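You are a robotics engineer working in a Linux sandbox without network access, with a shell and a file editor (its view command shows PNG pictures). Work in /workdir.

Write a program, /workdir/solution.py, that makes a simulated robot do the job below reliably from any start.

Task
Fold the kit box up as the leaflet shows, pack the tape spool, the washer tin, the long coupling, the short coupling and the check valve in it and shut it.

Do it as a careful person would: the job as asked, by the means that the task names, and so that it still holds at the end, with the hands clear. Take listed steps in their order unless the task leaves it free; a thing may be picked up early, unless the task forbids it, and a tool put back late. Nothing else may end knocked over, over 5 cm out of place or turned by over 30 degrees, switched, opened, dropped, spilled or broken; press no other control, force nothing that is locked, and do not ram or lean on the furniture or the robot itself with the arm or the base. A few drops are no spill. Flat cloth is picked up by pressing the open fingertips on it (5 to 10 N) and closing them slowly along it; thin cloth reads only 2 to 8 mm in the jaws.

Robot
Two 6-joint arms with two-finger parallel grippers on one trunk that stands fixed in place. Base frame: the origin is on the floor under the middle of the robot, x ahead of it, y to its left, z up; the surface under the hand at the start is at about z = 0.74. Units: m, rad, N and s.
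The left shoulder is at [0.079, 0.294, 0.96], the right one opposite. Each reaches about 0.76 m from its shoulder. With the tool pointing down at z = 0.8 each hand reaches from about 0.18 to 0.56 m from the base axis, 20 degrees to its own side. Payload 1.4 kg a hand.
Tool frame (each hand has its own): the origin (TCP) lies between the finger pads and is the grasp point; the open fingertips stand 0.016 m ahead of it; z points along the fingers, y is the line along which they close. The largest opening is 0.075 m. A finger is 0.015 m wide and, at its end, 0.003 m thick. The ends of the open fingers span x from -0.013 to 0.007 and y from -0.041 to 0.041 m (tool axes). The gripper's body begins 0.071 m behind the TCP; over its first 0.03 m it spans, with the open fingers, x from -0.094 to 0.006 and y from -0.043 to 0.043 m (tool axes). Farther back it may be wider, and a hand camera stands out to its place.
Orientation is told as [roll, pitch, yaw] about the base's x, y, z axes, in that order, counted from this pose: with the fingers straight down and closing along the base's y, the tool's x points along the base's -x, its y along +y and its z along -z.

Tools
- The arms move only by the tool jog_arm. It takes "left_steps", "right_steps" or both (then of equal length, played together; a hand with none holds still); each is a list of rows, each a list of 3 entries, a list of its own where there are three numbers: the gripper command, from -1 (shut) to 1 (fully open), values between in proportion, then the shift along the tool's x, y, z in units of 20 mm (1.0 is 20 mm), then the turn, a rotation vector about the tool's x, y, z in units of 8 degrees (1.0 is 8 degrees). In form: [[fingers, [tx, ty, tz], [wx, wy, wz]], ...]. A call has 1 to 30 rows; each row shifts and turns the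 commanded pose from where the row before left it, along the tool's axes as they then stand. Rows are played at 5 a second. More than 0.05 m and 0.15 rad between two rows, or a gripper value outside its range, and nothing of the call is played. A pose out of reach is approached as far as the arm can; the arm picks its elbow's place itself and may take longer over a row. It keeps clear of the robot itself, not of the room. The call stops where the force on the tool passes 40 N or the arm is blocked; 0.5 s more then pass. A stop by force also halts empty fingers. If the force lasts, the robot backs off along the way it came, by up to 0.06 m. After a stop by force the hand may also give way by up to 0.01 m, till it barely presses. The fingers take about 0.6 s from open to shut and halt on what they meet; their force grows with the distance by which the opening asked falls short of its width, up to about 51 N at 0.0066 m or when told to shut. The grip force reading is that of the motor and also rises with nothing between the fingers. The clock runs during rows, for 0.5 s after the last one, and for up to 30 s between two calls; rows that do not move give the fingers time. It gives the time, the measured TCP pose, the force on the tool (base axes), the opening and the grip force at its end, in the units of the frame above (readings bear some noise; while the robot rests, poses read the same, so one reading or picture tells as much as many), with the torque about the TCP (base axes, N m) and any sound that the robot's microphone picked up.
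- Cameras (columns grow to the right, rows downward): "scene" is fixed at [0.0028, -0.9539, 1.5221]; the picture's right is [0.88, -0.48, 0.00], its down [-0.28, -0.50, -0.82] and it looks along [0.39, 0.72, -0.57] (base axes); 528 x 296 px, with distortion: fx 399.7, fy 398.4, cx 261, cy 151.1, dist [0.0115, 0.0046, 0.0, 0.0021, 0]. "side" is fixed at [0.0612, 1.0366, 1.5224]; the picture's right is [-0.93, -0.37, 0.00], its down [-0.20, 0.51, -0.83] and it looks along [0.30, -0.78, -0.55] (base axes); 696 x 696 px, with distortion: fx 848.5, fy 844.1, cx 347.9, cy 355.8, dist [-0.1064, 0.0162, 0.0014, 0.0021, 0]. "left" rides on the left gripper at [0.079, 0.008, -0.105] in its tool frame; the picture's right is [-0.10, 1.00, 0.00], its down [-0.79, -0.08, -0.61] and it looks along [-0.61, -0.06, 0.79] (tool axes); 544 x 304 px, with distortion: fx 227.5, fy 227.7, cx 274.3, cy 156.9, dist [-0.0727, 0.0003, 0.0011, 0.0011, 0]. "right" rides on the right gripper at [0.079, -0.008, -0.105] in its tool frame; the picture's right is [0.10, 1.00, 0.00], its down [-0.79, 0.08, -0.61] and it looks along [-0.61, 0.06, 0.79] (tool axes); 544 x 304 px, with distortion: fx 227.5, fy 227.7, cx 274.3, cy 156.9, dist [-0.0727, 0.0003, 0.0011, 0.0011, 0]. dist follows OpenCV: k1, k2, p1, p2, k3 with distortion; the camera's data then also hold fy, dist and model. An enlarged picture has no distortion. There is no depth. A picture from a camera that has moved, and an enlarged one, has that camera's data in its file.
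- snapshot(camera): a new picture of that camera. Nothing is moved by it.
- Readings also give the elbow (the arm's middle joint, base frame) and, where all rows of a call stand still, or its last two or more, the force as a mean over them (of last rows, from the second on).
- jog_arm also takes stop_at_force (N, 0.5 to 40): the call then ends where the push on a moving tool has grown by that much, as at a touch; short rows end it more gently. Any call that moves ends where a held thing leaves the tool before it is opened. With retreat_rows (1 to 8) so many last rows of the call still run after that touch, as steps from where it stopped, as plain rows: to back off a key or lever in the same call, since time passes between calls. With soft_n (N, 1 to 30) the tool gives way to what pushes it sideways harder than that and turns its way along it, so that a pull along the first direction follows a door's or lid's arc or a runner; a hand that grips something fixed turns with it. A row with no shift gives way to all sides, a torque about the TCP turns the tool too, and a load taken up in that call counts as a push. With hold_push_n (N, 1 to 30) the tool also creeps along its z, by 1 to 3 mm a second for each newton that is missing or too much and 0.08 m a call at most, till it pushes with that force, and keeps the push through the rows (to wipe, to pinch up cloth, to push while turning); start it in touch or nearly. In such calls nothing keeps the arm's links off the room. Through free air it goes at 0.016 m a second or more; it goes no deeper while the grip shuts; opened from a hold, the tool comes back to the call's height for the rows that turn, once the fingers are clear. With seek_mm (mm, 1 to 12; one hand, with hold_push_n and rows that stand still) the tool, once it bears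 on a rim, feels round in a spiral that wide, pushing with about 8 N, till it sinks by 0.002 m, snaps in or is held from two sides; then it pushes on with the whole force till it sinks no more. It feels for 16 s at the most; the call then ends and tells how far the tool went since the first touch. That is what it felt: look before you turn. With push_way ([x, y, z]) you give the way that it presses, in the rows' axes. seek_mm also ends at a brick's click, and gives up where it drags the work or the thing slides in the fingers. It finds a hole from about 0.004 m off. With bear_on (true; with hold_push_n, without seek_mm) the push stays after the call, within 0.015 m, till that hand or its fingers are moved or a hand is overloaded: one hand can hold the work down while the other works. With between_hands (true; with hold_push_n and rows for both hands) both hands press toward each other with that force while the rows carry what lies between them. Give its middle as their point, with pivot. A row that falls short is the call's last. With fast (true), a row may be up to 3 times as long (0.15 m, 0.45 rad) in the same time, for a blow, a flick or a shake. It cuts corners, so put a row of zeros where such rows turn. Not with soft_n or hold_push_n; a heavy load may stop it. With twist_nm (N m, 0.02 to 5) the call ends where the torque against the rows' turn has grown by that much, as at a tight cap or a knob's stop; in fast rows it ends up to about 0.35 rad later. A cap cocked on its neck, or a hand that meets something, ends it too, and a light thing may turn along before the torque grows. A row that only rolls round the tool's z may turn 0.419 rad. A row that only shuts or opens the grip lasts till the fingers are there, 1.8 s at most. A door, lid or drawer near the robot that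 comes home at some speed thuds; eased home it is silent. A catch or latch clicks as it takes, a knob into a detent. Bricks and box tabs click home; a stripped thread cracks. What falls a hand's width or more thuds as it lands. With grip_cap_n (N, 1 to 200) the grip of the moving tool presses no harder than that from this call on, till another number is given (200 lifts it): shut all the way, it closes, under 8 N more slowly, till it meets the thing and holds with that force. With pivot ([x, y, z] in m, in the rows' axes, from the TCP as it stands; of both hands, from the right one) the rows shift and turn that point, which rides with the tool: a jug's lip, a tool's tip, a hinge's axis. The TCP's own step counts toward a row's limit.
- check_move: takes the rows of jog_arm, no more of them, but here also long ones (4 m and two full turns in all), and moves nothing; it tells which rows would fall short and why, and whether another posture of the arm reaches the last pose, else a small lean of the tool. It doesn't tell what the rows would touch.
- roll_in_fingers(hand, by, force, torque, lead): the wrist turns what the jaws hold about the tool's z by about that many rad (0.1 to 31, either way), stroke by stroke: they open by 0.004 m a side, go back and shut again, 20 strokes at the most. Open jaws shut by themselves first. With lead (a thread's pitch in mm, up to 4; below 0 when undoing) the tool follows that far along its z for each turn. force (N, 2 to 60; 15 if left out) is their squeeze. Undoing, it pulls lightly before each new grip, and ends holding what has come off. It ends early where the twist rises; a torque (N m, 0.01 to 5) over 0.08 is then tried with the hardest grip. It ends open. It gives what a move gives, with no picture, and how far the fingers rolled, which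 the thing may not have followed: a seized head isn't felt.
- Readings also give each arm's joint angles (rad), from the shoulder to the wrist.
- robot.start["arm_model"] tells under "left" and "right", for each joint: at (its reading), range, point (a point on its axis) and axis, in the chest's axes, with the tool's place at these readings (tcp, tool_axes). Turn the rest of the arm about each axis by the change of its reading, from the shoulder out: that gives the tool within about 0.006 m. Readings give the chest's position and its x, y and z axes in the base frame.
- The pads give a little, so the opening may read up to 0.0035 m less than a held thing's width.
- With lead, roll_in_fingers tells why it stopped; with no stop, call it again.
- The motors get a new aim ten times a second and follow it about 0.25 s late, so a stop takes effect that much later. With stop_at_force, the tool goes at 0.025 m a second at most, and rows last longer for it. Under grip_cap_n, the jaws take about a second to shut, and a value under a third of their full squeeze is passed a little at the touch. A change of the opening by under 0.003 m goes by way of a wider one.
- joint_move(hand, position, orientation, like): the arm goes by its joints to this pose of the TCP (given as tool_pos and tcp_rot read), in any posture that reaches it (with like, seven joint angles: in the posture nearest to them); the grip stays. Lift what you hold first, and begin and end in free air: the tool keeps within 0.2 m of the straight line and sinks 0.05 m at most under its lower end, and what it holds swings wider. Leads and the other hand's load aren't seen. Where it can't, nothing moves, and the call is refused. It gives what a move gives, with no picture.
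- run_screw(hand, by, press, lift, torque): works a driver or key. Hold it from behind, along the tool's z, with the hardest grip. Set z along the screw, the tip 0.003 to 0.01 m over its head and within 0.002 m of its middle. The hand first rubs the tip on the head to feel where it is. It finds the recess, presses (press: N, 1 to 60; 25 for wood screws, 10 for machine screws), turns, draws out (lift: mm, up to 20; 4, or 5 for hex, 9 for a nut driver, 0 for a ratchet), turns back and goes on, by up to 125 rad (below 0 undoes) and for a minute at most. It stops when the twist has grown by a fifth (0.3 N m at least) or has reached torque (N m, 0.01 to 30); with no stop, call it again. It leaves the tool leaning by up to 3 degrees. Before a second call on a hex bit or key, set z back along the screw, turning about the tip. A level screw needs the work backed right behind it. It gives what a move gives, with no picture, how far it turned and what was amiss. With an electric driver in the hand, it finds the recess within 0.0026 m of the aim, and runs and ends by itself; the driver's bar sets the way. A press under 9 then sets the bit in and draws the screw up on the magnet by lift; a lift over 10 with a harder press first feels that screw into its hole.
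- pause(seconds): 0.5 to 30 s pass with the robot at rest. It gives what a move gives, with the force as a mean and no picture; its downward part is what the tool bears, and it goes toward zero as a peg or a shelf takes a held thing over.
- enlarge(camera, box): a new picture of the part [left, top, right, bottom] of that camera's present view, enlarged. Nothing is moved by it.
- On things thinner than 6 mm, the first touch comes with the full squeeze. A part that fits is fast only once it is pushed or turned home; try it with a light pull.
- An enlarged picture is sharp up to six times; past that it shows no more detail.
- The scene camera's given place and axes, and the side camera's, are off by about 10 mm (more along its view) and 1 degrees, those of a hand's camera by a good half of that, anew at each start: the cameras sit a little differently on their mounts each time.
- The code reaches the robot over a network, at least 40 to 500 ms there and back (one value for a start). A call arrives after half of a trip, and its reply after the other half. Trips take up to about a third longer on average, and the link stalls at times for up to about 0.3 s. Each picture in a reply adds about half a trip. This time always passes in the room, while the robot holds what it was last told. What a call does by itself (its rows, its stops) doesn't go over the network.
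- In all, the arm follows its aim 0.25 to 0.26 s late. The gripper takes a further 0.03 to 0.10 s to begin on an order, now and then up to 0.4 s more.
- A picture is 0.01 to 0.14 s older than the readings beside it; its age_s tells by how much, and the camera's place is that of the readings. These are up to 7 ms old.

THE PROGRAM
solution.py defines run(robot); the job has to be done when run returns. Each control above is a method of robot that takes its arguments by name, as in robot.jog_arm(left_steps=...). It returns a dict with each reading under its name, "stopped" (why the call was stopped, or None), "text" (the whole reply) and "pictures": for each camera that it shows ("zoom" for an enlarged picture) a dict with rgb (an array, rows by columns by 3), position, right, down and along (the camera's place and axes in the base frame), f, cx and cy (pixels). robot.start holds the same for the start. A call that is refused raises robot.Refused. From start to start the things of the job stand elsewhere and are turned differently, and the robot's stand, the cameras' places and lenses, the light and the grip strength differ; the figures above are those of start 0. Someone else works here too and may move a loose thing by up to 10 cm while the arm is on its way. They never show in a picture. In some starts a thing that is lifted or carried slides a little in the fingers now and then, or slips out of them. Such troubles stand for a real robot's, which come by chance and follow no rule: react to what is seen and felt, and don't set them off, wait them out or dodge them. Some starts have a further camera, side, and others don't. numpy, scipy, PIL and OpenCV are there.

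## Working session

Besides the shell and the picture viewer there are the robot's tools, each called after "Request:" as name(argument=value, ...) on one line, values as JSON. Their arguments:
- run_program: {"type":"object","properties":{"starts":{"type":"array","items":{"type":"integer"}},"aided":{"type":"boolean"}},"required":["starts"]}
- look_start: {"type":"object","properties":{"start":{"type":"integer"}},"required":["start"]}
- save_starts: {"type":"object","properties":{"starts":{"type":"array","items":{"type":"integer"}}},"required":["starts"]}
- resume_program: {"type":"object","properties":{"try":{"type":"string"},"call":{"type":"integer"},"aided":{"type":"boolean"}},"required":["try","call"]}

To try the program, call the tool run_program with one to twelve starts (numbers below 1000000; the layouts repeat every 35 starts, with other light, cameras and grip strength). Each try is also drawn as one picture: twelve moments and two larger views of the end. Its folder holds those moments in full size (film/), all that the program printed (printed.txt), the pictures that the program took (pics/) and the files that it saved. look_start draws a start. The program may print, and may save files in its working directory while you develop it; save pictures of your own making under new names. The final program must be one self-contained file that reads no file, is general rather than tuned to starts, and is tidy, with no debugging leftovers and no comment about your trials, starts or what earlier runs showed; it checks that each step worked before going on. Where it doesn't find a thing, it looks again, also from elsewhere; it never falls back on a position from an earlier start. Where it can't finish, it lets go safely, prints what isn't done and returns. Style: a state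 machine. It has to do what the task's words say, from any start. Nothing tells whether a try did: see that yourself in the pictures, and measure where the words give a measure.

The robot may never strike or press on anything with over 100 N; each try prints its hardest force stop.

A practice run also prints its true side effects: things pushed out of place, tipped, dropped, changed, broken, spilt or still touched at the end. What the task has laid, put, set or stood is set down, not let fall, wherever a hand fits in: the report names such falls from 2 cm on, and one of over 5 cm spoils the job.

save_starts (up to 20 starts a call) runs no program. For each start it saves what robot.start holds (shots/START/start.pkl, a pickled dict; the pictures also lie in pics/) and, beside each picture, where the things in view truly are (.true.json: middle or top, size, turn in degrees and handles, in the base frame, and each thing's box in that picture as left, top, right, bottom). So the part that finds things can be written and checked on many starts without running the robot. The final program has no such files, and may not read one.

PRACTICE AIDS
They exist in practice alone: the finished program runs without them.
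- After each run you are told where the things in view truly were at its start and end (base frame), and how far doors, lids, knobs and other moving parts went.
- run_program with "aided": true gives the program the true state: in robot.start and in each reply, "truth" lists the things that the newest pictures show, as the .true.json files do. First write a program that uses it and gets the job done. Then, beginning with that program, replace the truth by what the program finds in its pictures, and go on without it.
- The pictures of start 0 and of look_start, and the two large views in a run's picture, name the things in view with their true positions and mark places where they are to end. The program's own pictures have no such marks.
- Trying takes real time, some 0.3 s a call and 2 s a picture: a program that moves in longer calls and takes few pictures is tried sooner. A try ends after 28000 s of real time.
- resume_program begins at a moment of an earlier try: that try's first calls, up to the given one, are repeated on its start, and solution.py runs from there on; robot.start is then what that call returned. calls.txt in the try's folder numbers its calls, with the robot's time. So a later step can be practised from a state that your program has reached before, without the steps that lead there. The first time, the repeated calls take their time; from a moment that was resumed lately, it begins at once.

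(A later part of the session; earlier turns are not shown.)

Request:
run_program(starts=[72,73,74,76,81,83,86,87,89,106,117,120], aided=true)

```text
start 72: the program ran to its end; ended at 1686 s after 748 calls; force stops 0; side effects: none; picture: runs/077_start72/film.png
truly, at the start (base frame, m): kit box middle [0.494, 0.021, 0.741], turned -34.0 degrees; tape spool middle [0.355, 0.328, 0.748], turned 127.0 degrees; kit box inside top [0.495, 0.022, 0.743], turned -34.0 degrees; washer tin middle [0.531, 0.412, 0.75], turned 124.0 degrees; long coupling middle [0.34, -0.276, 0.761], turned 71.0 degrees; short coupling middle [0.668, -0.191, 0.754], turned 60.0 degrees; check valve middle [0.646, -0.287, 0.752], turned -26.0 degrees; kit box left side middle [0.397, 0.086, 0.741], turned to 0.0 degrees (shut 90.0, open 0.0); kit box left back ear middle [0.454, 0.17, 0.741], turned to 0.0 degrees (shut 90.0, open 0.0); kit box left front ear middle [0.34, 0.001, 0.741], turned to -0.0 degrees (shut 90.0, open 0.0); kit box left lid wing middle [0.519, 0.248, 0.741], turned to 0.0 degrees (shut 90.0, open 0.0); kit box back wall middle [0.552, 0.105, 0.741], turned to -0.0 degrees (shut 90.0, open 0.0); kit box front wall middle [0.437, -0.064, 0.741], turned to -0.0 degrees (shut 90.0, open 0.0); kit box wall top middle [0.421, -0.088, 0.741], turned to -0.0 degrees (shut 90.0, open 0.0); kit box inner wall middle [0.405, -0.112, 0.741], turned to -0.0 degrees (shut 90.0, open 0.0); kit box lid middle [0.606, 0.186, 0.741], turned to 0.0 degrees (shut 90.0, open 0.0)
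truly, at the end (base frame, m): kit box middle [0.389, -0.047, 0.741], turned 0.0 degrees; tape spool middle [0.349, -0.069, 0.751], turned 165.0 degrees; kit box inside top [0.389, -0.045, 0.743], turned 0.0 degrees; washer tin middle [0.43, -0.069, 0.753], turned 47.0 degrees; long coupling middle [0.383, -0.019, 0.764], turned 82.0 degrees; short coupling middle [0.435, -0.013, 0.757], turned 107.0 degrees; check valve middle [0.338, -0.014, 0.755], turned 80.0 degrees; kit box wall top middle [0.389, -0.12, 0.793], turned to 83.8 degrees (shut 90.0, open 0.0); kit box left front ear middle [0.326, -0.12, 0.767], turned to 89.6 degrees (shut 90.0, open 0.0); kit box front wall middle [0.389, -0.124, 0.767], turned to 89.5 degrees (shut 90.0, open 0.0); kit box inner wall middle [0.389, -0.117, 0.768], turned to 96.7 degrees (shut 90.0, open 0.0); kit box lid flap middle [0.389, -0.112, 0.767], turned to 84.1 degrees (shut 90.0, open 0.0); kit box right front ear middle [0.451, -0.121, 0.767], turned to 89.6 degrees (shut 90.0, open 0.0); kit box lid middle [0.389, -0.04, 0.79], turned to 94.2 degrees (shut 90.0, open 0.0); kit box left side middle [0.298, -0.046, 0.767], turned to 89.7 degrees (shut 90.0, open 0.0); kit box left lid wing middle [0.303, -0.042, 0.771], turned to 91.2 degrees (shut 90.0, open 0.0)
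truly, parts that move: kit box left side turns from 90 (shut) to 0 (open) degrees: 0 at the start, 0 to 161 on the way, 89.7 at the end; kit box left back ear turns from 90 (shut) to 0 (open) degrees: 0 at the start, -78.2 to 148.7 on the way, 89.5 at the end; kit box left front ear turns from 90 (shut) to 0 (open) degrees: -0 at the start, -78.2 to 149.7 on the way, 89.6 at the end; kit box left lid wing turns from 90 (shut) to 0 (open) degrees: 0 at the start, 0 to 172 on the way, 91.2 at the end; kit box back wall turns from 90 (shut) to 0 (open) degrees: -0 at the start, -1.4 to 90.5 on the way, 87.7 at the end; kit box front wall turns from 90 (shut) to 0 (open) degrees: -0 at the start, -0.1 to 90.8 on the way, 89.5 at the end; kit box wall top turns from 90 (shut) to 0 (open) degrees: -0 at the start, -0 to 97.6 on the way, 83.8 at the end; kit box inner wall turns from 90 (shut) to 0 (open) degrees: -0 at the start, -0 to 110.7 on the way, 96.7 at the end
While clearing room to fold: a move was stopped.
While clearing room to fold: a move fell short.
While packing the parts: the check valve isn't in the fingers.
The box is folded, packed and shut.

start 73: the program ran to its end; ended at 1606 s after 620 calls; force stops 0; side effects: none; picture: runs/077_start73/film.png
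truly, at the start (base frame, m): kit box middle [0.441, -0.128, 0.741], turned -35.0 degrees; tape spool middle [0.472, 0.342, 0.748], turned -48.0 degrees; kit box inside top [0.442, -0.126, 0.743], turned -35.0 degrees; washer tin middle [0.676, 0.317, 0.75], turned 70.0 degrees; long coupling middle [0.481, -0.395, 0.761], turned -55.0 degrees; short coupling middle [0.476, -0.534, 0.754], turned 130.0 degrees; check valve middle [0.341, -0.371, 0.752], turned 7.0 degrees; kit box inner wall middle [0.35, -0.259, 0.741], turned to -0.0 degrees (shut 90.0, open 0.0); kit box wall top middle [0.366, -0.235, 0.741], turned to -0.0 degrees (shut 90.0, open 0.0); kit box front wall middle [0.383, -0.212, 0.741], turned to -0.0 degrees (shut 90.0, open 0.0); kit box left front ear middle [0.287, -0.145, 0.741], turned to -0.0 degrees (shut 90.0, open 0.0); kit box right front ear middle [0.479, -0.279, 0.741], turned to -0.0 degrees (shut 90.0, open 0.0); kit box left side middle [0.345, -0.061, 0.741], turned to 0.0 degrees (shut 90.0, open 0.0); kit box right side middle [0.537, -0.195, 0.741], turned to 0.0 degrees (shut 90.0, open 0.0); kit box back wall middle [0.5, -0.044, 0.741], turned to -0.0 degrees (shut 90.0, open 0.0); kit box left back ear middle [0.403, 0.023, 0.741], turned to 0.0 degrees (shut 90.0, open 0.0)
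truly, at the end (base frame, m): kit box middle [0.385, -0.046, 0.741], turned 1.0 degrees; tape spool middle [0.343, -0.067, 0.751], turned -6.0 degrees; kit box inside top [0.385, -0.044, 0.743], turned 1.0 degrees; washer tin middle [0.427, -0.069, 0.753], turned 3.0 degrees; long coupling middle [0.378, -0.019, 0.764], turned -17.0 degrees; short coupling middle [0.426, -0.01, 0.757], turned -132.0 degrees; check valve middle [0.334, -0.011, 0.755], turned 129.0 degrees; kit box wall top middle [0.386, -0.119, 0.793], turned to 84.4 degrees (shut 90.0, open 0.0); kit box left front ear middle [0.323, -0.12, 0.767], turned to 89.6 degrees (shut 90.0, open 0.0); kit box front wall middle [0.386, -0.123, 0.767], turned to 89.5 degrees (shut 90.0, open 0.0); kit box inner wall middle [0.386, -0.116, 0.768], turned to 96.1 degrees (shut 90.0, open 0.0); kit box lid flap middle [0.386, -0.112, 0.766], turned to 83.7 degrees (shut 90.0, open 0.0); kit box right front ear middle [0.448, -0.118, 0.767], turned to 89.6 degrees (shut 90.0, open 0.0); kit box left side middle [0.293, -0.047, 0.767], turned to 89.7 degrees (shut 90.0, open 0.0); kit box lid middle [0.385, -0.039, 0.79], turned to 94.6 degrees (shut 90.0, open 0.0); kit box left lid wing middle [0.299, -0.042, 0.77], turned to 92.2 degrees (shut 90.0, open 0.0)
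truly, parts that move: kit box inner wall turns from 90 (shut) to 0 (open) degrees: -0 at the start, -0 to 110.6 on the way, 96.1 at the end; kit box wall top turns from 90 (shut) to 0 (open) degrees: -0 at the start, -0 to 97.6 on the way, 84.4 at the end; kit box front wall turns from 90 (shut) to 0 (open) degrees: -0 at the start, -0.1 to 90.8 on the way, 89.5 at the end; kit box left front ear turns from 90 (shut) to 0 (open) degrees: -0 at the start, -78.9 to 149.6 on the way, 89.6 at the end; kit box right front ear turns from 90 (shut) to 0 (open) degrees: -0 at the start, -77.1 to 149.4 on the way, 89.6 at the end; kit box left side turns from 90 (shut) to 0 (open) degrees: 0 at the start, 0 to 161.6 on the way, 89.7 at the end; kit box right side turns from 90 (shut) to 0 (open) degrees: 0 at the start, 0 to 160.7 on the way, 89.7 at the end; kit box back wall turns from 90 (shut) to 0 (open) degrees: -0 at the start, -1.4 to 90.5 on the way, 87.7 at the end
The box is folded, packed and shut.

start 74: the program ran to its end; ended at 2928 s after 1076 calls; force stops 0; side effects: none; picture: runs/077_start74/film.png
truly, at the start (base frame, m): kit box middle [0.431, -0.002, 0.741], turned 2.0 degrees; tape spool middle [0.655, 0.384, 0.748], turned 4.0 degrees; kit box inside top [0.431, -0.001, 0.743], turned 2.0 degrees; washer tin middle [0.338, 0.355, 0.75], turned 13.0 degrees; long coupling middle [0.537, -0.214, 0.761], turned -105.0 degrees; short coupling middle [0.514, -0.326, 0.754], turned -163.0 degrees; check valve middle [0.436, -0.266, 0.752], turned -113.0 degrees; kit box left back ear middle [0.311, 0.096, 0.741], turned to 0.0 degrees (shut 90.0, open 0.0); kit box left lid wing middle [0.318, 0.197, 0.741], turned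 to 0.0 degrees (shut 90.0, open 0.0); kit box back wall middle [0.428, 0.1, 0.741], turned to -0.0 degrees (shut 90.0, open 0.0); kit box left side middle [0.314, -0.006, 0.741], turned to 0.0 degrees (shut 90.0, open 0.0); kit box lid middle [0.425, 0.197, 0.741], turned to 0.0 degrees (shut 90.0, open 0.0); kit box lid flap middle [0.422, 0.289, 0.741], turned to 0.0 degrees (shut 90.0, open 0.0); kit box left front ear middle [0.318, -0.109, 0.741], turned to -0.0 degrees (shut 90.0, open 0.0); kit box right back ear middle [0.545, 0.103, 0.741], turned to 0.0 degrees (shut 90.0, open 0.0); kit box right lid wing middle [0.531, 0.204, 0.741], turned to 0.0 degrees (shut 90.0, open 0.0)
truly, at the end (base frame, m): kit box middle [0.431, -0.002, 0.741], turned 2.0 degrees; tape spool middle [0.655, 0.384, 0.748], turned 4.0 degrees; kit box inside top [0.431, -0.001, 0.743], turned 2.0 degrees; washer tin middle [0.338, 0.355, 0.75], turned 13.0 degrees; long coupling middle [0.537, -0.214, 0.761], turned -105.0 degrees; short coupling middle [0.514, -0.326, 0.754], turned -163.0 degrees; check valve middle [0.436, -0.266, 0.752], turned -113.0 degrees; kit box lid flap middle [0.422, 0.289, 0.741], turned to 0.0 degrees (shut 90.0, open 0.0); kit box left lid wing middle [0.318, 0.197, 0.741], turned to 0.0 degrees (shut 90.0, open 0.0); kit box lid middle [0.425, 0.197, 0.741], turned to 0.0 degrees (shut 90.0, open 0.0); kit box inner wall middle [0.437, -0.162, 0.741], turned to -0.0 degrees (shut 90.0, open 0.0); kit box left front ear middle [0.318, -0.109, 0.741], turned to -0.0 degrees (shut 90.0, open 0.0); kit box wall top middle [0.436, -0.133, 0.741], turned to -0.0 degrees (shut 90.0, open 0.0); kit box left back ear middle [0.311, 0.096, 0.741], turned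 to 0.0 degrees (shut 90.0, open 0.0); kit box right lid wing middle [0.531, 0.204, 0.741], turned to 0.0 degrees (shut 90.0, open 0.0); kit box front wall middle [0.435, -0.104, 0.741], turned to -0.0 degrees (shut 90.0, open 0.0)
truly, parts that move: kit box left back ear turns from 90 (shut) to 0 (open) degrees: 0 at the start, 0 to 0 on the way, 0 at the end; kit box left lid wing turns from 90 (shut) to 0 (open) degrees: 0 at the start, 0 to 0 on the way, 0 at the end; kit box back wall turns from 90 (shut) to 0 (open) degrees: -0 at the start, -0 to -0 on the way, -0 at the end; kit box left side turns from 90 (shut) to 0 (open) degrees: 0 at the start, 0 to 0 on the way, 0 at the end; kit box lid turns from 90 (shut) to 0 (open) degrees: 0 at the start, 0 to 0 on the way, 0 at the end; kit box lid flap turns from 90 (shut) to 0 (open) degrees: 0 at the start, 0 to 0 on the way, 0 at the end; kit box left front ear turns from 90 (shut) to 0 (open) degrees: -0 at the start, -0 to -0 on the way, -0 at the end; kit box right back ear turns from 90 (shut) to 0 (open) degrees: 0 at the start, 0 to 0 on the way, 0 at the end
While clearing room to fold: the washer tin can't be made out.
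While clearing room to fold: a part is nowhere to be seen.
While clearing room to fold: a part is nowhere to be seen.
While clearing room to fold: a part is nowhere to be seen.
While clearing room to fold: a part is nowhere to be seen.
While clearing room to fold: a part is nowhere to be seen.
While clearing room to fold: a part is nowhere to be seen.
While clearing room to fold: a part is nowhere to be seen.
While clearing room to fold: a part is nowhere to be seen.
While clearing room to fold: a part is nowhere to be seen.
While clearing room to fold: a part is nowhere to be seen.
While clearing room to fold: a part is nowhere to be seen.
While clearing room to fold: a part is nowhere to be seen.
While clearing room to fold: a part is nowhere to be seen.
While clearing room to fold: a part is nowhere to be seen.
While clearing room to fold: a part is nowhere to be seen.
Not done: clearing room to fold; creasing the side walls; standing the side walls up; folding the ears in; creasing the front wall; rolling the front wall over; creasing the lid's wings and flap; standing the lid's wings and flap up; creasing the back wall; packing the parts; checking the contents; shutting the lid; pressing the front wall home.

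start 76: the program ran to its end; ended at 1390 s after 604 calls; force stops 0; side effects: none; picture: runs/077_start76/film.png
truly, at the start (base frame, m): kit box middle [0.482, -0.125, 0.741], turned -27.0 degrees; tape spool middle [0.341, 0.121, 0.748], turned 146.0 degrees; kit box inside top [0.483, -0.123, 0.743], turned -27.0 degrees; washer tin middle [0.602, 0.276, 0.75], turned -133.0 degrees; long coupling middle [0.324, -0.37, 0.761], turned -15.0 degrees; short coupling middle [0.686, -0.358, 0.754], turned 121.0 degrees; check valve middle [0.349, -0.453, 0.752], turned -12.0 degrees; kit box left back ear middle [0.424, 0.019, 0.741], turned to 0.0 degrees (shut 90.0, open 0.0); kit box left side middle [0.378, -0.072, 0.741], turned to 0.0 degrees (shut 90.0, open 0.0); kit box left lid wing middle [0.478, 0.104, 0.741], turned to 0.0 degrees (shut 90.0, open 0.0); kit box inner wall middle [0.411, -0.267, 0.741], turned to -0.0 degrees (shut 90.0, open 0.0); kit box wall top middle [0.423, -0.242, 0.741], turned to -0.0 degrees (shut 90.0, open 0.0); kit box left front ear middle [0.332, -0.164, 0.741], turned to -0.0 degrees (shut 90.0, open 0.0); kit box front wall middle [0.436, -0.216, 0.741], turned to -0.0 degrees (shut 90.0, open 0.0); kit box back wall middle [0.528, -0.034, 0.741], turned to -0.0 degrees (shut 90.0, open 0.0); kit box right front ear middle [0.541, -0.269, 0.741], turned to -0.0 degrees (shut 90.0, open 0.0)
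truly, at the end (base frame, m): kit box middle [0.385, -0.041, 0.741], turned 1.0 degrees; tape spool middle [0.342, -0.064, 0.751], turned -134.0 degrees; kit box inside top [0.385, -0.039, 0.743], turned 1.0 degrees; washer tin middle [0.426, -0.062, 0.753], turned 168.0 degrees; long coupling middle [0.379, -0.016, 0.764], turned 22.0 degrees; short coupling middle [0.429, -0.011, 0.757], turned -152.0 degrees; check valve middle [0.334, -0.009, 0.755], turned 135.0 degrees; kit box wall top middle [0.386, -0.115, 0.793], turned to 83.3 degrees (shut 90.0, open 0.0); kit box front wall middle [0.386, -0.118, 0.767], turned to 89.5 degrees (shut 90.0, open 0.0); kit box inner wall middle [0.386, -0.111, 0.768], turned to 97.1 degrees (shut 90.0, open 0.0); kit box lid flap middle [0.386, -0.107, 0.766], turned to 83.7 degrees (shut 90.0, open 0.0); kit box right front ear middle [0.449, -0.114, 0.767], turned to 89.6 degrees (shut 90.0, open 0.0); kit box left side middle [0.294, -0.042, 0.767], turned to 89.7 degrees (shut 90.0, open 0.0); kit box lid middle [0.385, -0.034, 0.79], turned to 94.6 degrees (shut 90.0, open 0.0); kit box left lid wing middle [0.299, -0.038, 0.77], turned to 91.3 degrees (shut 90.0, open 0.0); kit box back wall middle [0.384, 0.037, 0.767], turned to 87.7 degrees (shut 90.0, open 0.0)
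truly, parts that move: kit box left back ear turns from 90 (shut) to 0 (open) degrees: 0 at the start, -78.9 to 149.2 on the way, 89.8 at the end; kit box left side turns from 90 (shut) to 0 (open) degrees: 0 at the start, 0 to 161.4 on the way, 89.7 at the end; kit box left lid wing turns from 90 (shut) to 0 (open) degrees: 0 at the start, 0 to 172 on the way, 91.3 at the end; kit box inner wall turns from 90 (shut) to 0 (open) degrees: -0 at the start, -0 to 109.5 on the way, 97.1 at the end; kit box wall top turns from 90 (shut) to 0 (open) degrees: -0 at the start, -0 to 97.3 on the way, 83.3 at the end; kit box left front ear turns from 90 (shut) to 0 (open) degrees: -0 at the start, -78.8 to 149.1 on the way, 89.6 at the end; kit box front wall turns from 90 (shut) to 0 (open) degrees: -0 at the start, -0.1 to 91.5 on the way, 89.5 at the end; kit box back wall turns from 90 (shut) to 0 (open) degrees: -0 at the start, -1.4 to 90.5 on the way, 87.7 at the end
While packing the parts: the check valve isn't in the fingers.
The box is folded, packed and shut.

start 81: the program ran to its end; ended at 1481 s after 648 calls; force stops 0; side effects: none; picture: runs/077_start81/film.png
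truly, at the start (base frame, m): kit box middle [0.432, -0.079, 0.741], turned 6.0 degrees; tape spool middle [0.336, 0.315, 0.748], turned 141.0 degrees; kit box inside top [0.432, -0.077, 0.743], turned 6.0 degrees; washer tin middle [0.581, 0.331, 0.75], turned -47.0 degrees; long coupling middle [0.584, -0.366, 0.761], turned 178.0 degrees; short coupling middle [0.447, -0.289, 0.754], turned 5.0 degrees; check valve middle [0.349, -0.328, 0.752], turned -58.0 degrees; kit box left lid wing middle [0.304, 0.111, 0.741], turned to 0.0 degrees (shut 90.0, open 0.0); kit box lid middle [0.411, 0.119, 0.741], turned to 0.0 degrees (shut 90.0, open 0.0); kit box left back ear middle [0.305, 0.01, 0.741], turned to 0.0 degrees (shut 90.0, open 0.0); kit box back wall middle [0.421, 0.023, 0.741], turned to -0.0 degrees (shut 90.0, open 0.0); kit box lid flap middle [0.401, 0.211, 0.741], turned to 0.0 degrees (shut 90.0, open 0.0); kit box left front ear middle [0.327, -0.193, 0.741], turned to -0.0 degrees (shut 90.0, open 0.0); kit box wall top middle [0.446, -0.209, 0.741], turned to -0.0 degrees (shut 90.0, open 0.0); kit box inner wall middle [0.449, -0.238, 0.741], turned to -0.0 degrees (shut 90.0, open 0.0); kit box front wall middle [0.443, -0.181, 0.741], turned to -0.0 degrees (shut 90.0, open 0.0)
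truly, at the end (base frame, m): kit box middle [0.396, -0.044, 0.741], turned 2.0 degrees; kit box inside top [0.396, -0.043, 0.743], turned 2.0 degrees; washer tin middle [0.436, -0.073, 0.753], turned -119.0 degrees; long coupling middle [0.386, -0.019, 0.764], turned -153.0 degrees; short coupling middle [0.433, -0.013, 0.757], turned 83.0 degrees; check valve middle [0.342, -0.014, 0.755], turned 54.0 degrees; kit box wall top middle [0.398, -0.118, 0.793], turned to 83.8 degrees (shut 90.0, open 0.0); kit box left front ear middle [0.336, -0.12, 0.767], turned to 89.6 degrees (shut 90.0, open 0.0); kit box front wall middle [0.398, -0.121, 0.767], turned to 89.5 degrees (shut 90.0, open 0.0); kit box inner wall middle [0.398, -0.115, 0.768], turned to 96.7 degrees (shut 90.0, open 0.0); kit box lid flap middle [0.398, -0.11, 0.766], turned to 83.9 degrees (shut 90.0, open 0.0); kit box right front ear middle [0.46, -0.116, 0.767], turned to 89.6 degrees (shut 90.0, open 0.0); kit box left side middle [0.304, -0.047, 0.767], turned to 89.7 degrees (shut 90.0, open 0.0); kit box left lid wing middle [0.309, -0.042, 0.77], turned to 91.5 degrees (shut 90.0, open 0.0); kit box lid middle [0.396, -0.037, 0.79], turned to 94.4 degrees (shut 90.0, open 0.0); kit box left back ear middle [0.331, 0.027, 0.767], turned to 89.5 degrees (shut 90.0, open 0.0)
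truly, parts that move: kit box left lid wing turns from 90 (shut) to 0 (open) degrees: 0 at the start, 0 to 172 on the way, 91.5 at the end; kit box lid turns from 90 (shut) to 0 (open) degrees: 0 at the start, -0.9 to 94.7 on the way, 94.4 at the end; kit box left back ear turns from 90 (shut) to 0 (open) degrees: 0 at the start, -78.9 to 148.7 on the way, 89.5 at the end; kit box back wall turns from 90 (shut) to 0 (open) degrees: -0 at the start, -1.4 to 90.5 on the way, 87.7 at the end; kit box lid flap turns from 90 (shut) to 0 (open) degrees: 0 at the start, 0 to 115.6 on the way, 83.9 at the end; kit box left front ear turns from 90 (shut) to 0 (open) degrees: -0 at the start, -78.9 to 150 on the way, 89.6 at the end; kit box wall top turns from 90 (shut) to 0 (open) degrees: -0 at the start, -0 to 97.8 on the way, 83.8 at the end; kit box inner wall turns from 90 (shut) to 0 (open) degrees: -0 at the start, -0 to 112.2 on the way, 96.7 at the end
While creasing the lid's wings and flap: a move fell short.
The box is folded, packed and shut.

start 83: the program ran to its end; ended at 1443 s after 549 calls; force stops 0; side effects: none; picture: runs/077_start83/film.png
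truly, at the start (base frame, m): kit box middle [0.398, -0.116, 0.741], turned 0.0 degrees; tape spool middle [0.275, 0.282, 0.748], turned 92.0 degrees; kit box inside top [0.398, -0.114, 0.743], turned 0.0 degrees; washer tin middle [0.341, 0.249, 0.75], turned -176.0 degrees; long coupling middle [0.299, -0.309, 0.761], turned 121.0 degrees; short coupling middle [0.243, -0.447, 0.754], turned 141.0 degrees; check valve middle [0.304, -0.366, 0.752], turned -172.0 degrees; kit box left back ear middle [0.282, -0.013, 0.741], turned to 0.0 degrees (shut 90.0, open 0.0); kit box left lid wing middle [0.293, 0.087, 0.741], turned to 0.0 degrees (shut 90.0, open 0.0); kit box left front ear middle [0.28, -0.217, 0.741], turned to 0.0 degrees (shut 90.0, open 0.0); kit box inner wall middle [0.397, -0.275, 0.741], turned to 0.0 degrees (shut 90.0, open 0.0); kit box wall top middle [0.397, -0.247, 0.741], turned to 0.0 degrees (shut 90.0, open 0.0); kit box back wall middle [0.399, -0.013, 0.741], turned to -0.0 degrees (shut 90.0, open 0.0); kit box front wall middle [0.397, -0.218, 0.741], turned to 0.0 degrees (shut 90.0, open 0.0); kit box lid middle [0.399, 0.084, 0.741], turned to 0.0 degrees (shut 90.0, open 0.0); kit box left side middle [0.281, -0.115, 0.741], turned to -0.0 degrees (shut 90.0, open 0.0)
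truly, at the end (base frame, m): kit box middle [0.39, -0.049, 0.741], turned 0.0 degrees; tape spool middle [0.343, -0.068, 0.751], turned -156.0 degrees; kit box inside top [0.39, -0.047, 0.743], turned 0.0 degrees; washer tin middle [0.428, -0.072, 0.753], turned 129.0 degrees; long coupling middle [0.381, -0.02, 0.764], turned 144.0 degrees; short coupling middle [0.432, -0.018, 0.757], turned -73.0 degrees; check valve middle [0.339, -0.014, 0.755], turned -31.0 degrees; kit box wall top middle [0.39, -0.122, 0.793], turned to 84.0 degrees (shut 90.0, open 0.0); kit box left front ear middle [0.328, -0.122, 0.767], turned to 89.6 degrees (shut 90.0, open 0.0); kit box front wall middle [0.39, -0.125, 0.767], turned to 89.5 degrees (shut 90.0, open 0.0); kit box inner wall middle [0.39, -0.119, 0.768], turned to 96.3 degrees (shut 90.0, open 0.0); kit box lid flap middle [0.39, -0.114, 0.766], turned to 83.9 degrees (shut 90.0, open 0.0); kit box right front ear middle [0.452, -0.122, 0.767], turned to 89.6 degrees (shut 90.0, open 0.0); kit box left side middle [0.299, -0.048, 0.767], turned to 89.7 degrees (shut 90.0, open 0.0); kit box lid middle [0.39, -0.042, 0.79], turned to 94.5 degrees (shut 90.0, open 0.0); kit box left lid wing middle [0.304, -0.044, 0.77], turned to 92.4 degrees (shut 90.0, open 0.0)
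truly, parts that move: kit box left back ear turns from 90 (shut) to 0 (open) degrees: 0 at the start, -78.8 to 149 on the way, 89.5 at the end; kit box left lid wing turns from 90 (shut) to 0 (open) degrees: 0 at the start, 0 to 172 on the way, 92.4 at the end; kit box left front ear turns from 90 (shut) to 0 (open) degrees: 0 at the start, -78.9 to 149.9 on the way, 89.6 at the end; kit box inner wall turns from 90 (shut) to 0 (open) degrees: 0 at the start, 0 to 109.4 on the way, 96.3 at the end; kit box wall top turns from 90 (shut) to 0 (open) degrees: 0 at the start, 0 to 97.9 on the way, 84 at the end; kit box back wall turns from 90 (shut) to 0 (open) degrees: -0 at the start, -1.5 to 90.5 on the way, 87.7 at the end; kit box front wall turns from 90 (shut) to 0 (open) degrees: 0 at the start, -0.1 to 90.9 on the way, 89.5 at the end; kit box lid turns from 90 (shut) to 0 (open) degrees: 0 at the start, -0.9 to 94.7 on the way, 94.5 at the end
The box is folded, packed and shut.

start 86: the program ran to its end; ended at 1478 s after 627 calls; force stops 1, the hardest at 40 N; side effects: none; picture: runs/077_start86/film.png
truly, at the start (base frame, m): kit box middle [0.406, 0.036, 0.741], turned -28.0 degrees; tape spool middle [0.239, 0.161, 0.748], turned 70.0 degrees; kit box inside top [0.406, 0.038, 0.743], turned -28.0 degrees; washer tin middle [0.325, 0.388, 0.75], turned -28.0 degrees; long coupling middle [0.526, -0.232, 0.761], turned 175.0 degrees; short coupling middle [0.466, -0.242, 0.754], turned 64.0 degrees; check valve middle [0.393, -0.262, 0.752], turned 110.0 degrees; kit box left back ear middle [0.35, 0.181, 0.741], turned to 0.0 degrees (shut 90.0, open 0.0); kit box left side middle [0.302, 0.092, 0.741], turned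 to 0.0 degrees (shut 90.0, open 0.0); kit box back wall middle [0.454, 0.127, 0.741], turned to -0.0 degrees (shut 90.0, open 0.0); kit box left lid wing middle [0.407, 0.265, 0.741], turned to 0.0 degrees (shut 90.0, open 0.0); kit box lid middle [0.499, 0.212, 0.741], turned to 0.0 degrees (shut 90.0, open 0.0); kit box left front ear middle [0.254, 0.001, 0.741], turned to -0.0 degrees (shut 90.0, open 0.0); kit box right back ear middle [0.557, 0.071, 0.741], turned to 0.0 degrees (shut 90.0, open 0.0); kit box front wall middle [0.357, -0.054, 0.741], turned to -0.0 degrees (shut 90.0, open 0.0); kit box lid flap middle [0.543, 0.294, 0.741], turned to 0.0 degrees (shut 90.0, open 0.0)
truly, at the end (base frame, m): kit box middle [0.388, -0.045, 0.741], turned 0.0 degrees; tape spool middle [0.343, -0.068, 0.751], turned -168.0 degrees; kit box inside top [0.388, -0.044, 0.743], turned 0.0 degrees; washer tin middle [0.429, -0.068, 0.753], turned -111.0 degrees; short coupling middle [0.428, -0.011, 0.757], turned 132.0 degrees; check valve middle [0.334, -0.008, 0.755], turned -151.0 degrees; kit box wall top middle [0.388, -0.119, 0.793], turned to 84.0 degrees (shut 90.0, open 0.0); kit box left front ear middle [0.325, -0.119, 0.767], turned to 89.6 degrees (shut 90.0, open 0.0); kit box front wall middle [0.388, -0.122, 0.767], turned to 89.5 degrees (shut 90.0, open 0.0); kit box inner wall middle [0.388, -0.115, 0.768], turned to 96.4 degrees (shut 90.0, open 0.0); kit box lid flap middle [0.388, -0.111, 0.765], turned to 83.5 degrees (shut 90.0, open 0.0); kit box right front ear middle [0.45, -0.119, 0.767], turned to 89.6 degrees (shut 90.0, open 0.0); kit box left side middle [0.296, -0.045, 0.767], turned to 89.7 degrees (shut 90.0, open 0.0); kit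 box lid middle [0.388, -0.038, 0.789], turned to 94.8 degrees (shut 90.0, open 0.0); kit box left lid wing middle [0.301, -0.04, 0.77], turned to 91.7 degrees (shut 90.0, open 0.0); kit box left back ear middle [0.324, 0.028, 0.767], turned to 89.5 degrees (shut 90.0, open 0.0)
truly, parts that move: kit box left back ear turns from 90 (shut) to 0 (open) degrees: 0 at the start, -77.3 to 148.5 on the way, 89.5 at the end; kit box left side turns from 90 (shut) to 0 (open) degrees: 0 at the start, 0 to 160.9 on the way, 89.7 at the end; kit box back wall turns from 90 (shut) to 0 (open) degrees: -0 at the start, -1.5 to 90.5 on the way, 87.7 at the end; kit box left lid wing turns from 90 (shut) to 0 (open) degrees: 0 at the start, 0 to 172 on the way, 91.7 at the end; kit box lid turns from 90 (shut) to 0 (open) degrees: 0 at the start, -0.8 to 94.9 on the way, 94.8 at the end; kit box left front ear turns from 90 (shut) to 0 (open) degrees: -0 at the start, -77.3 to 150.6 on the way, 89.6 at the end; kit box right back ear turns from 90 (shut) to 0 (open) degrees: 0 at the start, -76 to 150.4 on the way, 89.8 at the end; kit box front wall turns from 90 (shut) to 0 (open) degrees: -0 at the start, -0.1 to 91.5 on the way, 89.5 at the end
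The box is folded, packed and shut.

start 87: the program ran to its end; ended at 1321 s after 568 calls; force stops 1, the hardest at 40 N; side effects: none; picture: runs/077_start87/film.png
truly, at the start (base frame, m): kit box middle [0.337, -0.185, 0.741], turned 128.0 degrees; tape spool middle [0.359, 0.258, 0.748], turned -23.0 degrees; kit box inside top [0.335, -0.186, 0.743], turned 128.0 degrees; washer tin middle [0.507, 0.221, 0.75], turned -70.0 degrees; long coupling middle [0.418, -0.51, 0.761], turned 155.0 degrees; short coupling middle [0.568, -0.358, 0.754], turned -92.0 degrees; check valve middle [0.257, -0.538, 0.752], turned -165.0 degrees; kit box back wall middle [0.257, -0.248, 0.741], turned to -0.0 degrees (shut 90.0, open 0.0); kit box lid middle [0.181, -0.309, 0.741], turned to -0.0 degrees (shut 90.0, open 0.0); kit box left lid wing middle [0.244, -0.394, 0.741], turned to 0.0 degrees (shut 90.0, open 0.0); kit box left back ear middle [0.33, -0.34, 0.741], turned to 0.0 degrees (shut 90.0, open 0.0); kit box lid flap middle [0.108, -0.366, 0.741], turned to -0.0 degrees (shut 90.0, open 0.0); kit box right lid wing middle [0.112, -0.227, 0.741], turned to 0.0 degrees (shut 90.0, open 0.0); kit box right back ear middle [0.184, -0.157, 0.741], turned to 0.0 degrees (shut 90.0, open 0.0); kit box left side middle [0.41, -0.277, 0.741], turned to -0.0 degrees (shut 90.0, open 0.0); kit box right side middle [0.264, -0.093, 0.741], turned to 0.0 degrees (shut 90.0, open 0.0)
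truly, at the end (base frame, m): kit box middle [0.387, 0.036, 0.741], turned -177.0 degrees; tape spool middle [0.341, 0.056, 0.751], turned -53.0 degrees; kit box inside top [0.387, 0.035, 0.743], turned -177.0 degrees; washer tin middle [0.423, 0.061, 0.753], turned -170.0 degrees; long coupling middle [0.383, 0.001, 0.764], turned 171.0 degrees; short coupling middle [0.434, 0.004, 0.757], turned -67.0 degrees; check valve middle [0.335, -0.006, 0.755], turned -6.0 degrees; kit box wall top middle [0.384, 0.11, 0.793], turned to 84.4 degrees (shut 90.0, open 0.0); kit box right front ear middle [0.321, 0.107, 0.767], turned to 89.6 degrees (shut 90.0, open 0.0); kit box front wall middle [0.383, 0.113, 0.767], turned to 89.5 degrees (shut 90.0, open 0.0); kit box inner wall middle [0.384, 0.106, 0.768], turned to 96.1 degrees (shut 90.0, open 0.0); kit box lid flap middle [0.384, 0.102, 0.766], turned to 83.6 degrees (shut 90.0, open 0.0); kit box left front ear middle [0.446, 0.113, 0.767], turned to 89.6 degrees (shut 90.0, open 0.0); kit box right back ear middle [0.328, -0.04, 0.767], turned to 89.5 degrees (shut 90.0, open 0.0); kit box lid middle [0.387, 0.029, 0.79], turned to 94.6 degrees (shut 90.0, open 0.0); kit box back wall middle [0.391, -0.041, 0.767], turned to 87.7 degrees (shut 90.0, open 0.0)
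truly, parts that move: kit box back wall turns from 90 (shut) to 0 (open) degrees: -0 at the start, -1.4 to 90.5 on the way, 87.7 at the end; kit box lid turns from 90 (shut) to 0 (open) degrees: -0 at the start, -0.2 to 94.8 on the way, 94.6 at the end; kit box left lid wing turns from 90 (shut) to 0 (open) degrees: 0 at the start, 0 to 172 on the way, 92.7 at the end; kit box left back ear turns from 90 (shut) to 0 (open) degrees: 0 at the start, -76.4 to 149.5 on the way, 89.5 at the end; kit box lid flap turns from 90 (shut) to 0 (open) degrees: -0 at the start, -0 to 111.8 on the way, 83.6 at the end; kit box right lid wing turns from 90 (shut) to 0 (open) degrees: 0 at the start, 0 to 172 on the way, 91.2 at the end; kit box right back ear turns from 90 (shut) to 0 (open) degrees: 0 at the start, -78.8 to 149.3 on the way, 89.5 at the end; kit box left side turns from 90 (shut) to 0 (open) degrees: -0 at the start, -0 to 160.5 on the way, 89.7 at the end
The box is folded, packed and shut.

start 89: the program ran to its end; ended at 1975 s after 884 calls; force stops 0; side effects: none; picture: runs/077_start89/film.png
truly, at the start (base frame, m): kit box middle [0.48, -0.035, 0.741], turned -23.0 degrees; tape spool middle [0.557, 0.432, 0.748], turned 131.0 degrees; kit box inside top [0.481, -0.034, 0.743], turned -23.0 degrees; washer tin middle [0.455, 0.353, 0.75], turned -48.0 degrees; long coupling middle [0.368, -0.25, 0.761], turned 48.0 degrees; short coupling middle [0.574, -0.282, 0.754], turned -13.0 degrees; check valve middle [0.396, -0.336, 0.752], turned -121.0 degrees; kit box left front ear middle [0.332, -0.084, 0.741], turned to -0.0 degrees (shut 90.0, open 0.0); kit box left back ear middle [0.413, 0.104, 0.741], turned to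 0.0 degrees (shut 90.0, open 0.0); kit box inner wall middle [0.418, -0.182, 0.741], turned to -0.0 degrees (shut 90.0, open 0.0); kit box wall top middle [0.429, -0.156, 0.741], turned to -0.0 degrees (shut 90.0, open 0.0); kit box front wall middle [0.44, -0.129, 0.741], turned to -0.0 degrees (shut 90.0, open 0.0); kit box left side middle [0.373, 0.011, 0.741], turned to 0.0 degrees (shut 90.0, open 0.0); kit box left lid wing middle [0.462, 0.193, 0.741], turned to 0.0 degrees (shut 90.0, open 0.0); kit box back wall middle [0.521, 0.059, 0.741], turned to -0.0 degrees (shut 90.0, open 0.0); kit box right front ear middle [0.548, -0.176, 0.741], turned to -0.0 degrees (shut 90.0, open 0.0)
truly, at the end (base frame, m): kit box middle [0.41, 0.063, 0.741], turned -4.0 degrees; tape spool middle [0.364, 0.054, 0.751], turned 156.0 degrees; kit box inside top [0.411, 0.065, 0.743], turned -4.0 degrees; washer tin middle [0.439, 0.022, 0.753], turned -117.0 degrees; long coupling middle [0.402, 0.08, 0.764], turned 46.0 degrees; short coupling middle [0.447, 0.072, 0.757], turned 59.0 degrees; check valve middle [0.334, 0.025, 0.753], turned -10.0 degrees; kit box left lid wing middle [0.313, 0.198, 0.846], turned to -9.0 degrees (shut 90.0, open 0.0); kit box lid flap middle [0.419, 0.185, 0.933], turned to 28.5 degrees (shut 90.0, open 0.0); kit box lid middle [0.419, 0.187, 0.843], turned to 49.0 degrees (shut 90.0, open 0.0); kit box left back ear middle [0.351, 0.136, 0.769], turned to 99.1 degrees (shut 90.0, open 0.0); kit box back wall middle [0.417, 0.16, 0.757], turned to 35.9 degrees (shut 90.0, open 0.0); kit box right lid wing middle [0.525, 0.183, 0.846], turned to -8.9 degrees (shut 90.0, open 0.0); kit box right back ear middle [0.48, 0.127, 0.769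], turned to 99.1 degrees (shut 90.0, open 0.0); kit box left side middle [0.318, 0.07, 0.767], turned to 86.6 degrees (shut 90.0, open 0.0); kit box wall top middle [0.402, -0.058, 0.77], turned to 41.9 degrees (shut 90.0, open 0.0)
truly, parts that move: kit box left front ear turns from 90 (shut) to 0 (open) degrees: -0 at the start, -77.7 to 149.2 on the way, 81.5 at the end; kit box left back ear turns from 90 (shut) to 0 (open) degrees: 0 at the start, -77.7 to 148.6 on the way, 99.1 at the end; kit box inner wall turns from 90 (shut) to 0 (open) degrees: -0 at the start, -0 to 111.7 on the way, 59.4 at the end; kit box wall top turns from 90 (shut) to 0 (open) degrees: -0 at the start, -0 to 90.7 on the way, 41.9 at the end; kit box front wall turns from 90 (shut) to 0 (open) degrees: -0 at the start, -0.1 to 91.7 on the way, 30 at the end; kit box left side turns from 90 (shut) to 0 (open) degrees: 0 at the start, 0 to 161 on the way, 86.6 at the end; kit box left lid wing turns from 90 (shut) to 0 (open) degrees: 0 at the start, -19.8 to 172 on the way, -9 at the end; kit box back wall turns from 90 (shut) to 0 (open) degrees: -0 at the start, -1.4 to 90.5 on the way, 35.9 at the end
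While clearing room to fold: the short coupling isn't in the fingers.
While creasing the back wall: a move fell short.
While shutting the lid: the lid has sprung open.
While shutting the lid: the lid won't go down.
While shutting the lid: the lid has sprung open.
While shutting the lid: the lid has sprung open.
While shutting the lid: the lid won't go down.
Not done: shutting the lid; pressing the front wall home.

start 106: the program ran to its end; ended at 1617 s after 690 calls; force stops 0; side effects: none; picture: runs/077_start106/film.png
truly, at the start (base frame, m): kit box middle [0.396, -0.075, 0.741], turned -28.0 degrees; tape spool middle [0.364, 0.333, 0.748], turned -163.0 degrees; kit box inside top [0.397, -0.074, 0.743], turned -28.0 degrees; washer tin middle [0.596, 0.255, 0.75], turned -10.0 degrees; long coupling middle [0.532, -0.329, 0.761], turned 174.0 degrees; short coupling middle [0.288, -0.29, 0.754], turned -19.0 degrees; check valve middle [0.238, -0.267, 0.752], turned 6.0 degrees; kit box inner wall middle [0.321, -0.216, 0.741], turned to -0.0 degrees (shut 90.0, open 0.0); kit box wall top middle [0.334, -0.191, 0.741], turned to -0.0 degrees (shut 90.0, open 0.0); kit box front wall middle [0.348, -0.165, 0.741], turned to -0.0 degrees (shut 90.0, open 0.0); kit box right front ear middle [0.451, -0.221, 0.741], turned to -0.0 degrees (shut 90.0, open 0.0); kit box left front ear middle [0.245, -0.111, 0.741], turned to -0.0 degrees (shut 90.0, open 0.0); kit box right side middle [0.499, -0.13, 0.741], turned to 0.0 degrees (shut 90.0, open 0.0); kit box left side middle [0.293, -0.02, 0.741], turned to 0.0 degrees (shut 90.0, open 0.0); kit box back wall middle [0.444, 0.015, 0.741], turned to -0.0 degrees (shut 90.0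, open 0.0); kit box right back ear middle [0.547, -0.04, 0.741], turned to 0.0 degrees (shut 90.0, open 0.0)
truly, at the end (base frame, m): kit box middle [0.383, -0.046, 0.741], turned 0.0 degrees; tape spool middle [0.339, -0.071, 0.751], turned -107.0 degrees; kit box inside top [0.383, -0.044, 0.743], turned 0.0 degrees; washer tin middle [0.424, -0.072, 0.753], turned -71.0 degrees; long coupling middle [0.377, -0.022, 0.764], turned 171.0 degrees; short coupling middle [0.426, -0.019, 0.757], turned 108.0 degrees; check valve middle [0.334, -0.013, 0.755], turned 22.0 degrees; kit box wall top middle [0.383, -0.12, 0.793], turned to 83.8 degrees (shut 90.0, open 0.0); kit box left front ear middle [0.32, -0.119, 0.767], turned to 89.6 degrees (shut 90.0, open 0.0); kit box front wall middle [0.383, -0.123, 0.767], turned to 89.5 degrees (shut 90.0, open 0.0); kit box inner wall middle [0.383, -0.116, 0.768], turned to 96.7 degrees (shut 90.0, open 0.0); kit box lid flap middle [0.383, -0.112, 0.766], turned to 83.8 degrees (shut 90.0, open 0.0); kit box right front ear middle [0.445, -0.12, 0.767], turned to 89.6 degrees (shut 90.0, open 0.0); kit box lid middle [0.383, -0.039, 0.79], turned to 94.5 degrees (shut 90.0, open 0.0); kit box left side middle [0.292, -0.046, 0.767], turned to 89.7 degrees (shut 90.0, open 0.0); kit box left lid wing middle [0.297, -0.041, 0.77], turned to 90.8 degrees (shut 90.0, open 0.0)
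truly, parts that move: kit box inner wall turns from 90 (shut) to 0 (open) degrees: -0 at the start, -0 to 110.4 on the way, 96.7 at the end; kit box wall top turns from 90 (shut) to 0 (open) degrees: -0 at the start, -0 to 97.6 on the way, 83.8 at the end; kit box front wall turns from 90 (shut) to 0 (open) degrees: -0 at the start, -0.1 to 91.8 on the way, 89.5 at the end; kit box right front ear turns from 90 (shut) to 0 (open) degrees: -0 at the start, -78 to 147.7 on the way, 89.6 at the end; kit box left front ear turns from 90 (shut) to 0 (open) degrees: -0 at the start, -76.9 to 149 on the way, 89.6 at the end; kit box right side turns from 90 (shut) to 0 (open) degrees: 0 at the start, 0 to 161 on the way, 89.7 at the end; kit box left side turns from 90 (shut) to 0 (open) degrees: 0 at the start, 0 to 160.8 on the way, 89.7 at the end; kit box back wall turns from 90 (shut) to 0 (open) degrees: -0 at the start, -1.5 to 90.5 on the way, 87.7 at the end
While creasing the lid's wings and flap: a move fell short.
While packing the parts: the tape spool isn't in the fingers.
The box is folded, packed and shut.

start 117: the program ran to its end; ended at 1558 s after 625 calls; force stops 1, the hardest at 40 N; side effects: none; picture: runs/077_start117/film.png
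truly, at the start (base frame, m): kit box middle [0.459, 0.033, 0.741], turned 13.0 degrees; tape spool middle [0.543, 0.418, 0.748], turned 172.0 degrees; kit box inside top [0.459, 0.035, 0.743], turned 13.0 degrees; washer tin middle [0.455, 0.453, 0.75], turned 177.0 degrees; long coupling middle [0.276, -0.206, 0.761], turned -1.0 degrees; short coupling middle [0.357, -0.239, 0.754], turned -69.0 degrees; check valve middle [0.298, -0.272, 0.752], turned -108.0 degrees; kit box left front ear middle [0.369, -0.093, 0.741], turned to -0.0 degrees (shut 90.0, open 0.0); kit box left back ear middle [0.322, 0.106, 0.741], turned to 0.0 degrees (shut 90.0, open 0.0); kit box left lid wing middle [0.309, 0.206, 0.741], turned to 0.0 degrees (shut 90.0, open 0.0); kit box left side middle [0.345, 0.007, 0.741], turned to 0.0 degrees (shut 90.0, open 0.0); kit box back wall middle [0.436, 0.133, 0.741], turned to -0.0 degrees (shut 90.0, open 0.0); kit box lid middle [0.414, 0.227, 0.741], turned to 0.0 degrees (shut 90.0, open 0.0); kit box front wall middle [0.483, -0.066, 0.741], turned to -0.0 degrees (shut 90.0, open 0.0); kit box wall top middle [0.49, -0.094, 0.741], turned to -0.0 degrees (shut 90.0, open 0.0); kit box inner wall middle [0.496, -0.122, 0.741], turned to -0.0 degrees (shut 90.0, open 0.0)
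truly, at the end (base frame, m): kit box middle [0.395, -0.047, 0.741], turned 0.0 degrees; tape spool middle [0.347, -0.067, 0.751], turned -157.0 degrees; kit box inside top [0.395, -0.046, 0.743], turned 0.0 degrees; washer tin middle [0.437, -0.071, 0.753], turned 90.0 degrees; long coupling middle [0.387, -0.018, 0.764], turned -46.0 degrees; short coupling middle [0.435, -0.015, 0.757], turned -11.0 degrees; check valve middle [0.341, -0.009, 0.755], turned -50.0 degrees; kit box wall top middle [0.395, -0.121, 0.793], turned to 84.9 degrees (shut 90.0, open 0.0); kit box left front ear middle [0.333, -0.121, 0.767], turned to 89.6 degrees (shut 90.0, open 0.0); kit box front wall middle [0.395, -0.124, 0.767], turned to 89.5 degrees (shut 90.0, open 0.0); kit box inner wall middle [0.395, -0.118, 0.768], turned to 95.6 degrees (shut 90.0, open 0.0); kit box lid flap middle [0.395, -0.113, 0.766], turned to 83.6 degrees (shut 90.0, open 0.0); kit box right front ear middle [0.457, -0.121, 0.767], turned to 89.6 degrees (shut 90.0, open 0.0); kit box left side middle [0.303, -0.048, 0.767], turned to 89.7 degrees (shut 90.0, open 0.0); kit box lid middle [0.395, -0.04, 0.79], turned to 94.7 degrees (shut 90.0, open 0.0); kit box left lid wing middle [0.309, -0.043, 0.77], turned to 92.2 degrees (shut 90.0, open 0.0)
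truly, parts that move: kit box left front ear turns from 90 (shut) to 0 (open) degrees: -0 at the start, -78.3 to 150.2 on the way, 89.6 at the end; kit box left back ear turns from 90 (shut) to 0 (open) degrees: 0 at the start, -78.3 to 148.8 on the way, 89.7 at the end; kit box left lid wing turns from 90 (shut) to 0 (open) degrees: 0 at the start, 0 to 172 on the way, 92.2 at the end; kit box left side turns from 90 (shut) to 0 (open) degrees: 0 at the start, 0 to 161.1 on the way, 89.7 at the end; kit box back wall turns from 90 (shut) to 0 (open) degrees: -0 at the start, -1.4 to 90.5 on the way, 87.7 at the end; kit box lid turns from 90 (shut) to 0 (open) degrees: 0 at the start, -1.1 to 94.9 on the way, 94.7 at the end; kit box front wall turns from 90 (shut) to 0 (open) degrees: -0 at the start, -0.1 to 91 on the way, 89.5 at the end; kit box wall top turns from 90 (shut) to 0 (open) degrees: -0 at the start, -0 to 98.4 on the way, 84.9 at the end
While packing the parts: a move fell short.
The box is folded, packed and shut.

start 120: the program ran to its end; ended at 1494 s after 609 calls; force stops 0; side effects: none; picture: runs/077_start120/film.png
truly, at the start (base frame, m): kit box middle [0.453, 0.035, 0.741], turned 158.0 degrees; tape spool middle [0.483, 0.308, 0.748], turned -50.0 degrees; kit box inside top [0.452, 0.034, 0.743], turned 158.0 degrees; washer tin middle [0.647, 0.302, 0.75], turned 34.0 degrees; long coupling middle [0.414, -0.367, 0.761], turned 8.0 degrees; short coupling middle [0.632, -0.109, 0.754], turned -113.0 degrees; check valve middle [0.59, -0.285, 0.752], turned 119.0 degrees; kit box lid flap middle [0.343, -0.235, 0.741], turned to 0.0 degrees (shut 90.0, open 0.0); kit box lid middle [0.378, -0.149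, 0.741], turned to -0.0 degrees (shut 90.0, open 0.0); kit box right lid wing middle [0.278, -0.112, 0.741], turned to 0.0 degrees (shut 90.0, open 0.0); kit box left lid wing middle [0.475, -0.192, 0.741], turned to 0.0 degrees (shut 90.0, open 0.0); kit box back wall middle [0.414, -0.06, 0.741], turned to -0.0 degrees (shut 90.0, open 0.0); kit box right side middle [0.344, 0.079, 0.741], turned to 0.0 degrees (shut 90.0, open 0.0); kit box right back ear middle [0.306, -0.015, 0.741], turned to 0.0 degrees (shut 90.0, open 0.0); kit box left back ear middle [0.523, -0.103, 0.741], turned to 0.0 degrees (shut 90.0, open 0.0); kit box right front ear middle [0.383, 0.174, 0.741], turned to -0.0 degrees (shut 90.0, open 0.0)
truly, at the end (base frame, m): kit box middle [0.387, 0.046, 0.741], turned -179.0 degrees; tape spool middle [0.339, 0.067, 0.751], turned -88.0 degrees; kit box inside top [0.387, 0.044, 0.743], turned -179.0 degrees; washer tin middle [0.423, 0.07, 0.753], turned -79.0 degrees; long coupling middle [0.381, 0.014, 0.764], turned 14.0 degrees; short coupling middle [0.427, 0.009, 0.757], turned -69.0 degrees; check valve middle [0.335, 0.007, 0.755], turned -154.0 degrees; kit box wall top middle [0.387, 0.119, 0.793], turned to 84.1 degrees (shut 90.0, open 0.0); kit box front wall middle [0.387, 0.123, 0.767], turned to 89.5 degrees (shut 90.0, open 0.0); kit box inner wall middle [0.387, 0.116, 0.768], turned to 96.3 degrees (shut 90.0, open 0.0); kit box lid flap middle [0.387, 0.112, 0.767], turned to 84.3 degrees (shut 90.0, open 0.0); kit box left front ear middle [0.449, 0.12, 0.767], turned to 89.6 degrees (shut 90.0, open 0.0); kit box lid middle [0.388, 0.039, 0.79], turned to 94.0 degrees (shut 90.0, open 0.0); kit box right side middle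 [0.296, 0.045, 0.767], turned to 89.7 degrees (shut 90.0, open 0.0); kit box right lid wing middle [0.301, 0.04, 0.771], turned to 92.4 degrees (shut 90.0, open 0.0); kit box right back ear middle [0.325, -0.028, 0.767], turned to 89.5 degrees (shut 90.0, open 0.0)
truly, parts that move: kit box lid flap turns from 90 (shut) to 0 (open) degrees: 0 at the start, 0 to 117.7 on the way, 84.3 at the end; kit box lid turns from 90 (shut) to 0 (open) degrees: -0 at the start, -0.8 to 94.6 on the way, 94 at the end; kit box right lid wing turns from 90 (shut) to 0 (open) degrees: 0 at the start, 0 to 172 on the way, 92.4 at the end; kit box left lid wing turns from 90 (shut) to 0 (open) degrees: 0 at the start, 0 to 172 on the way, 92.6 at the end; kit box back wall turns from 90 (shut) to 0 (open) degrees: -0 at the start, -1.4 to 90.5 on the way, 87.6 at the end; kit box right side turns from 90 (shut) to 0 (open) degrees: 0 at the start, 0 to 160.9 on the way, 89.7 at the end; kit box right back ear turns from 90 (shut) to 0 (open) degrees: 0 at the start, -77.6 to 149 on the way, 89.5 at the end; kit box left back ear turns from 90 (shut) to 0 (open) degrees: 0 at the start, -75.5 to 149.7 on the way, 89.5 at the end
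The box is folded, packed and shut.
```

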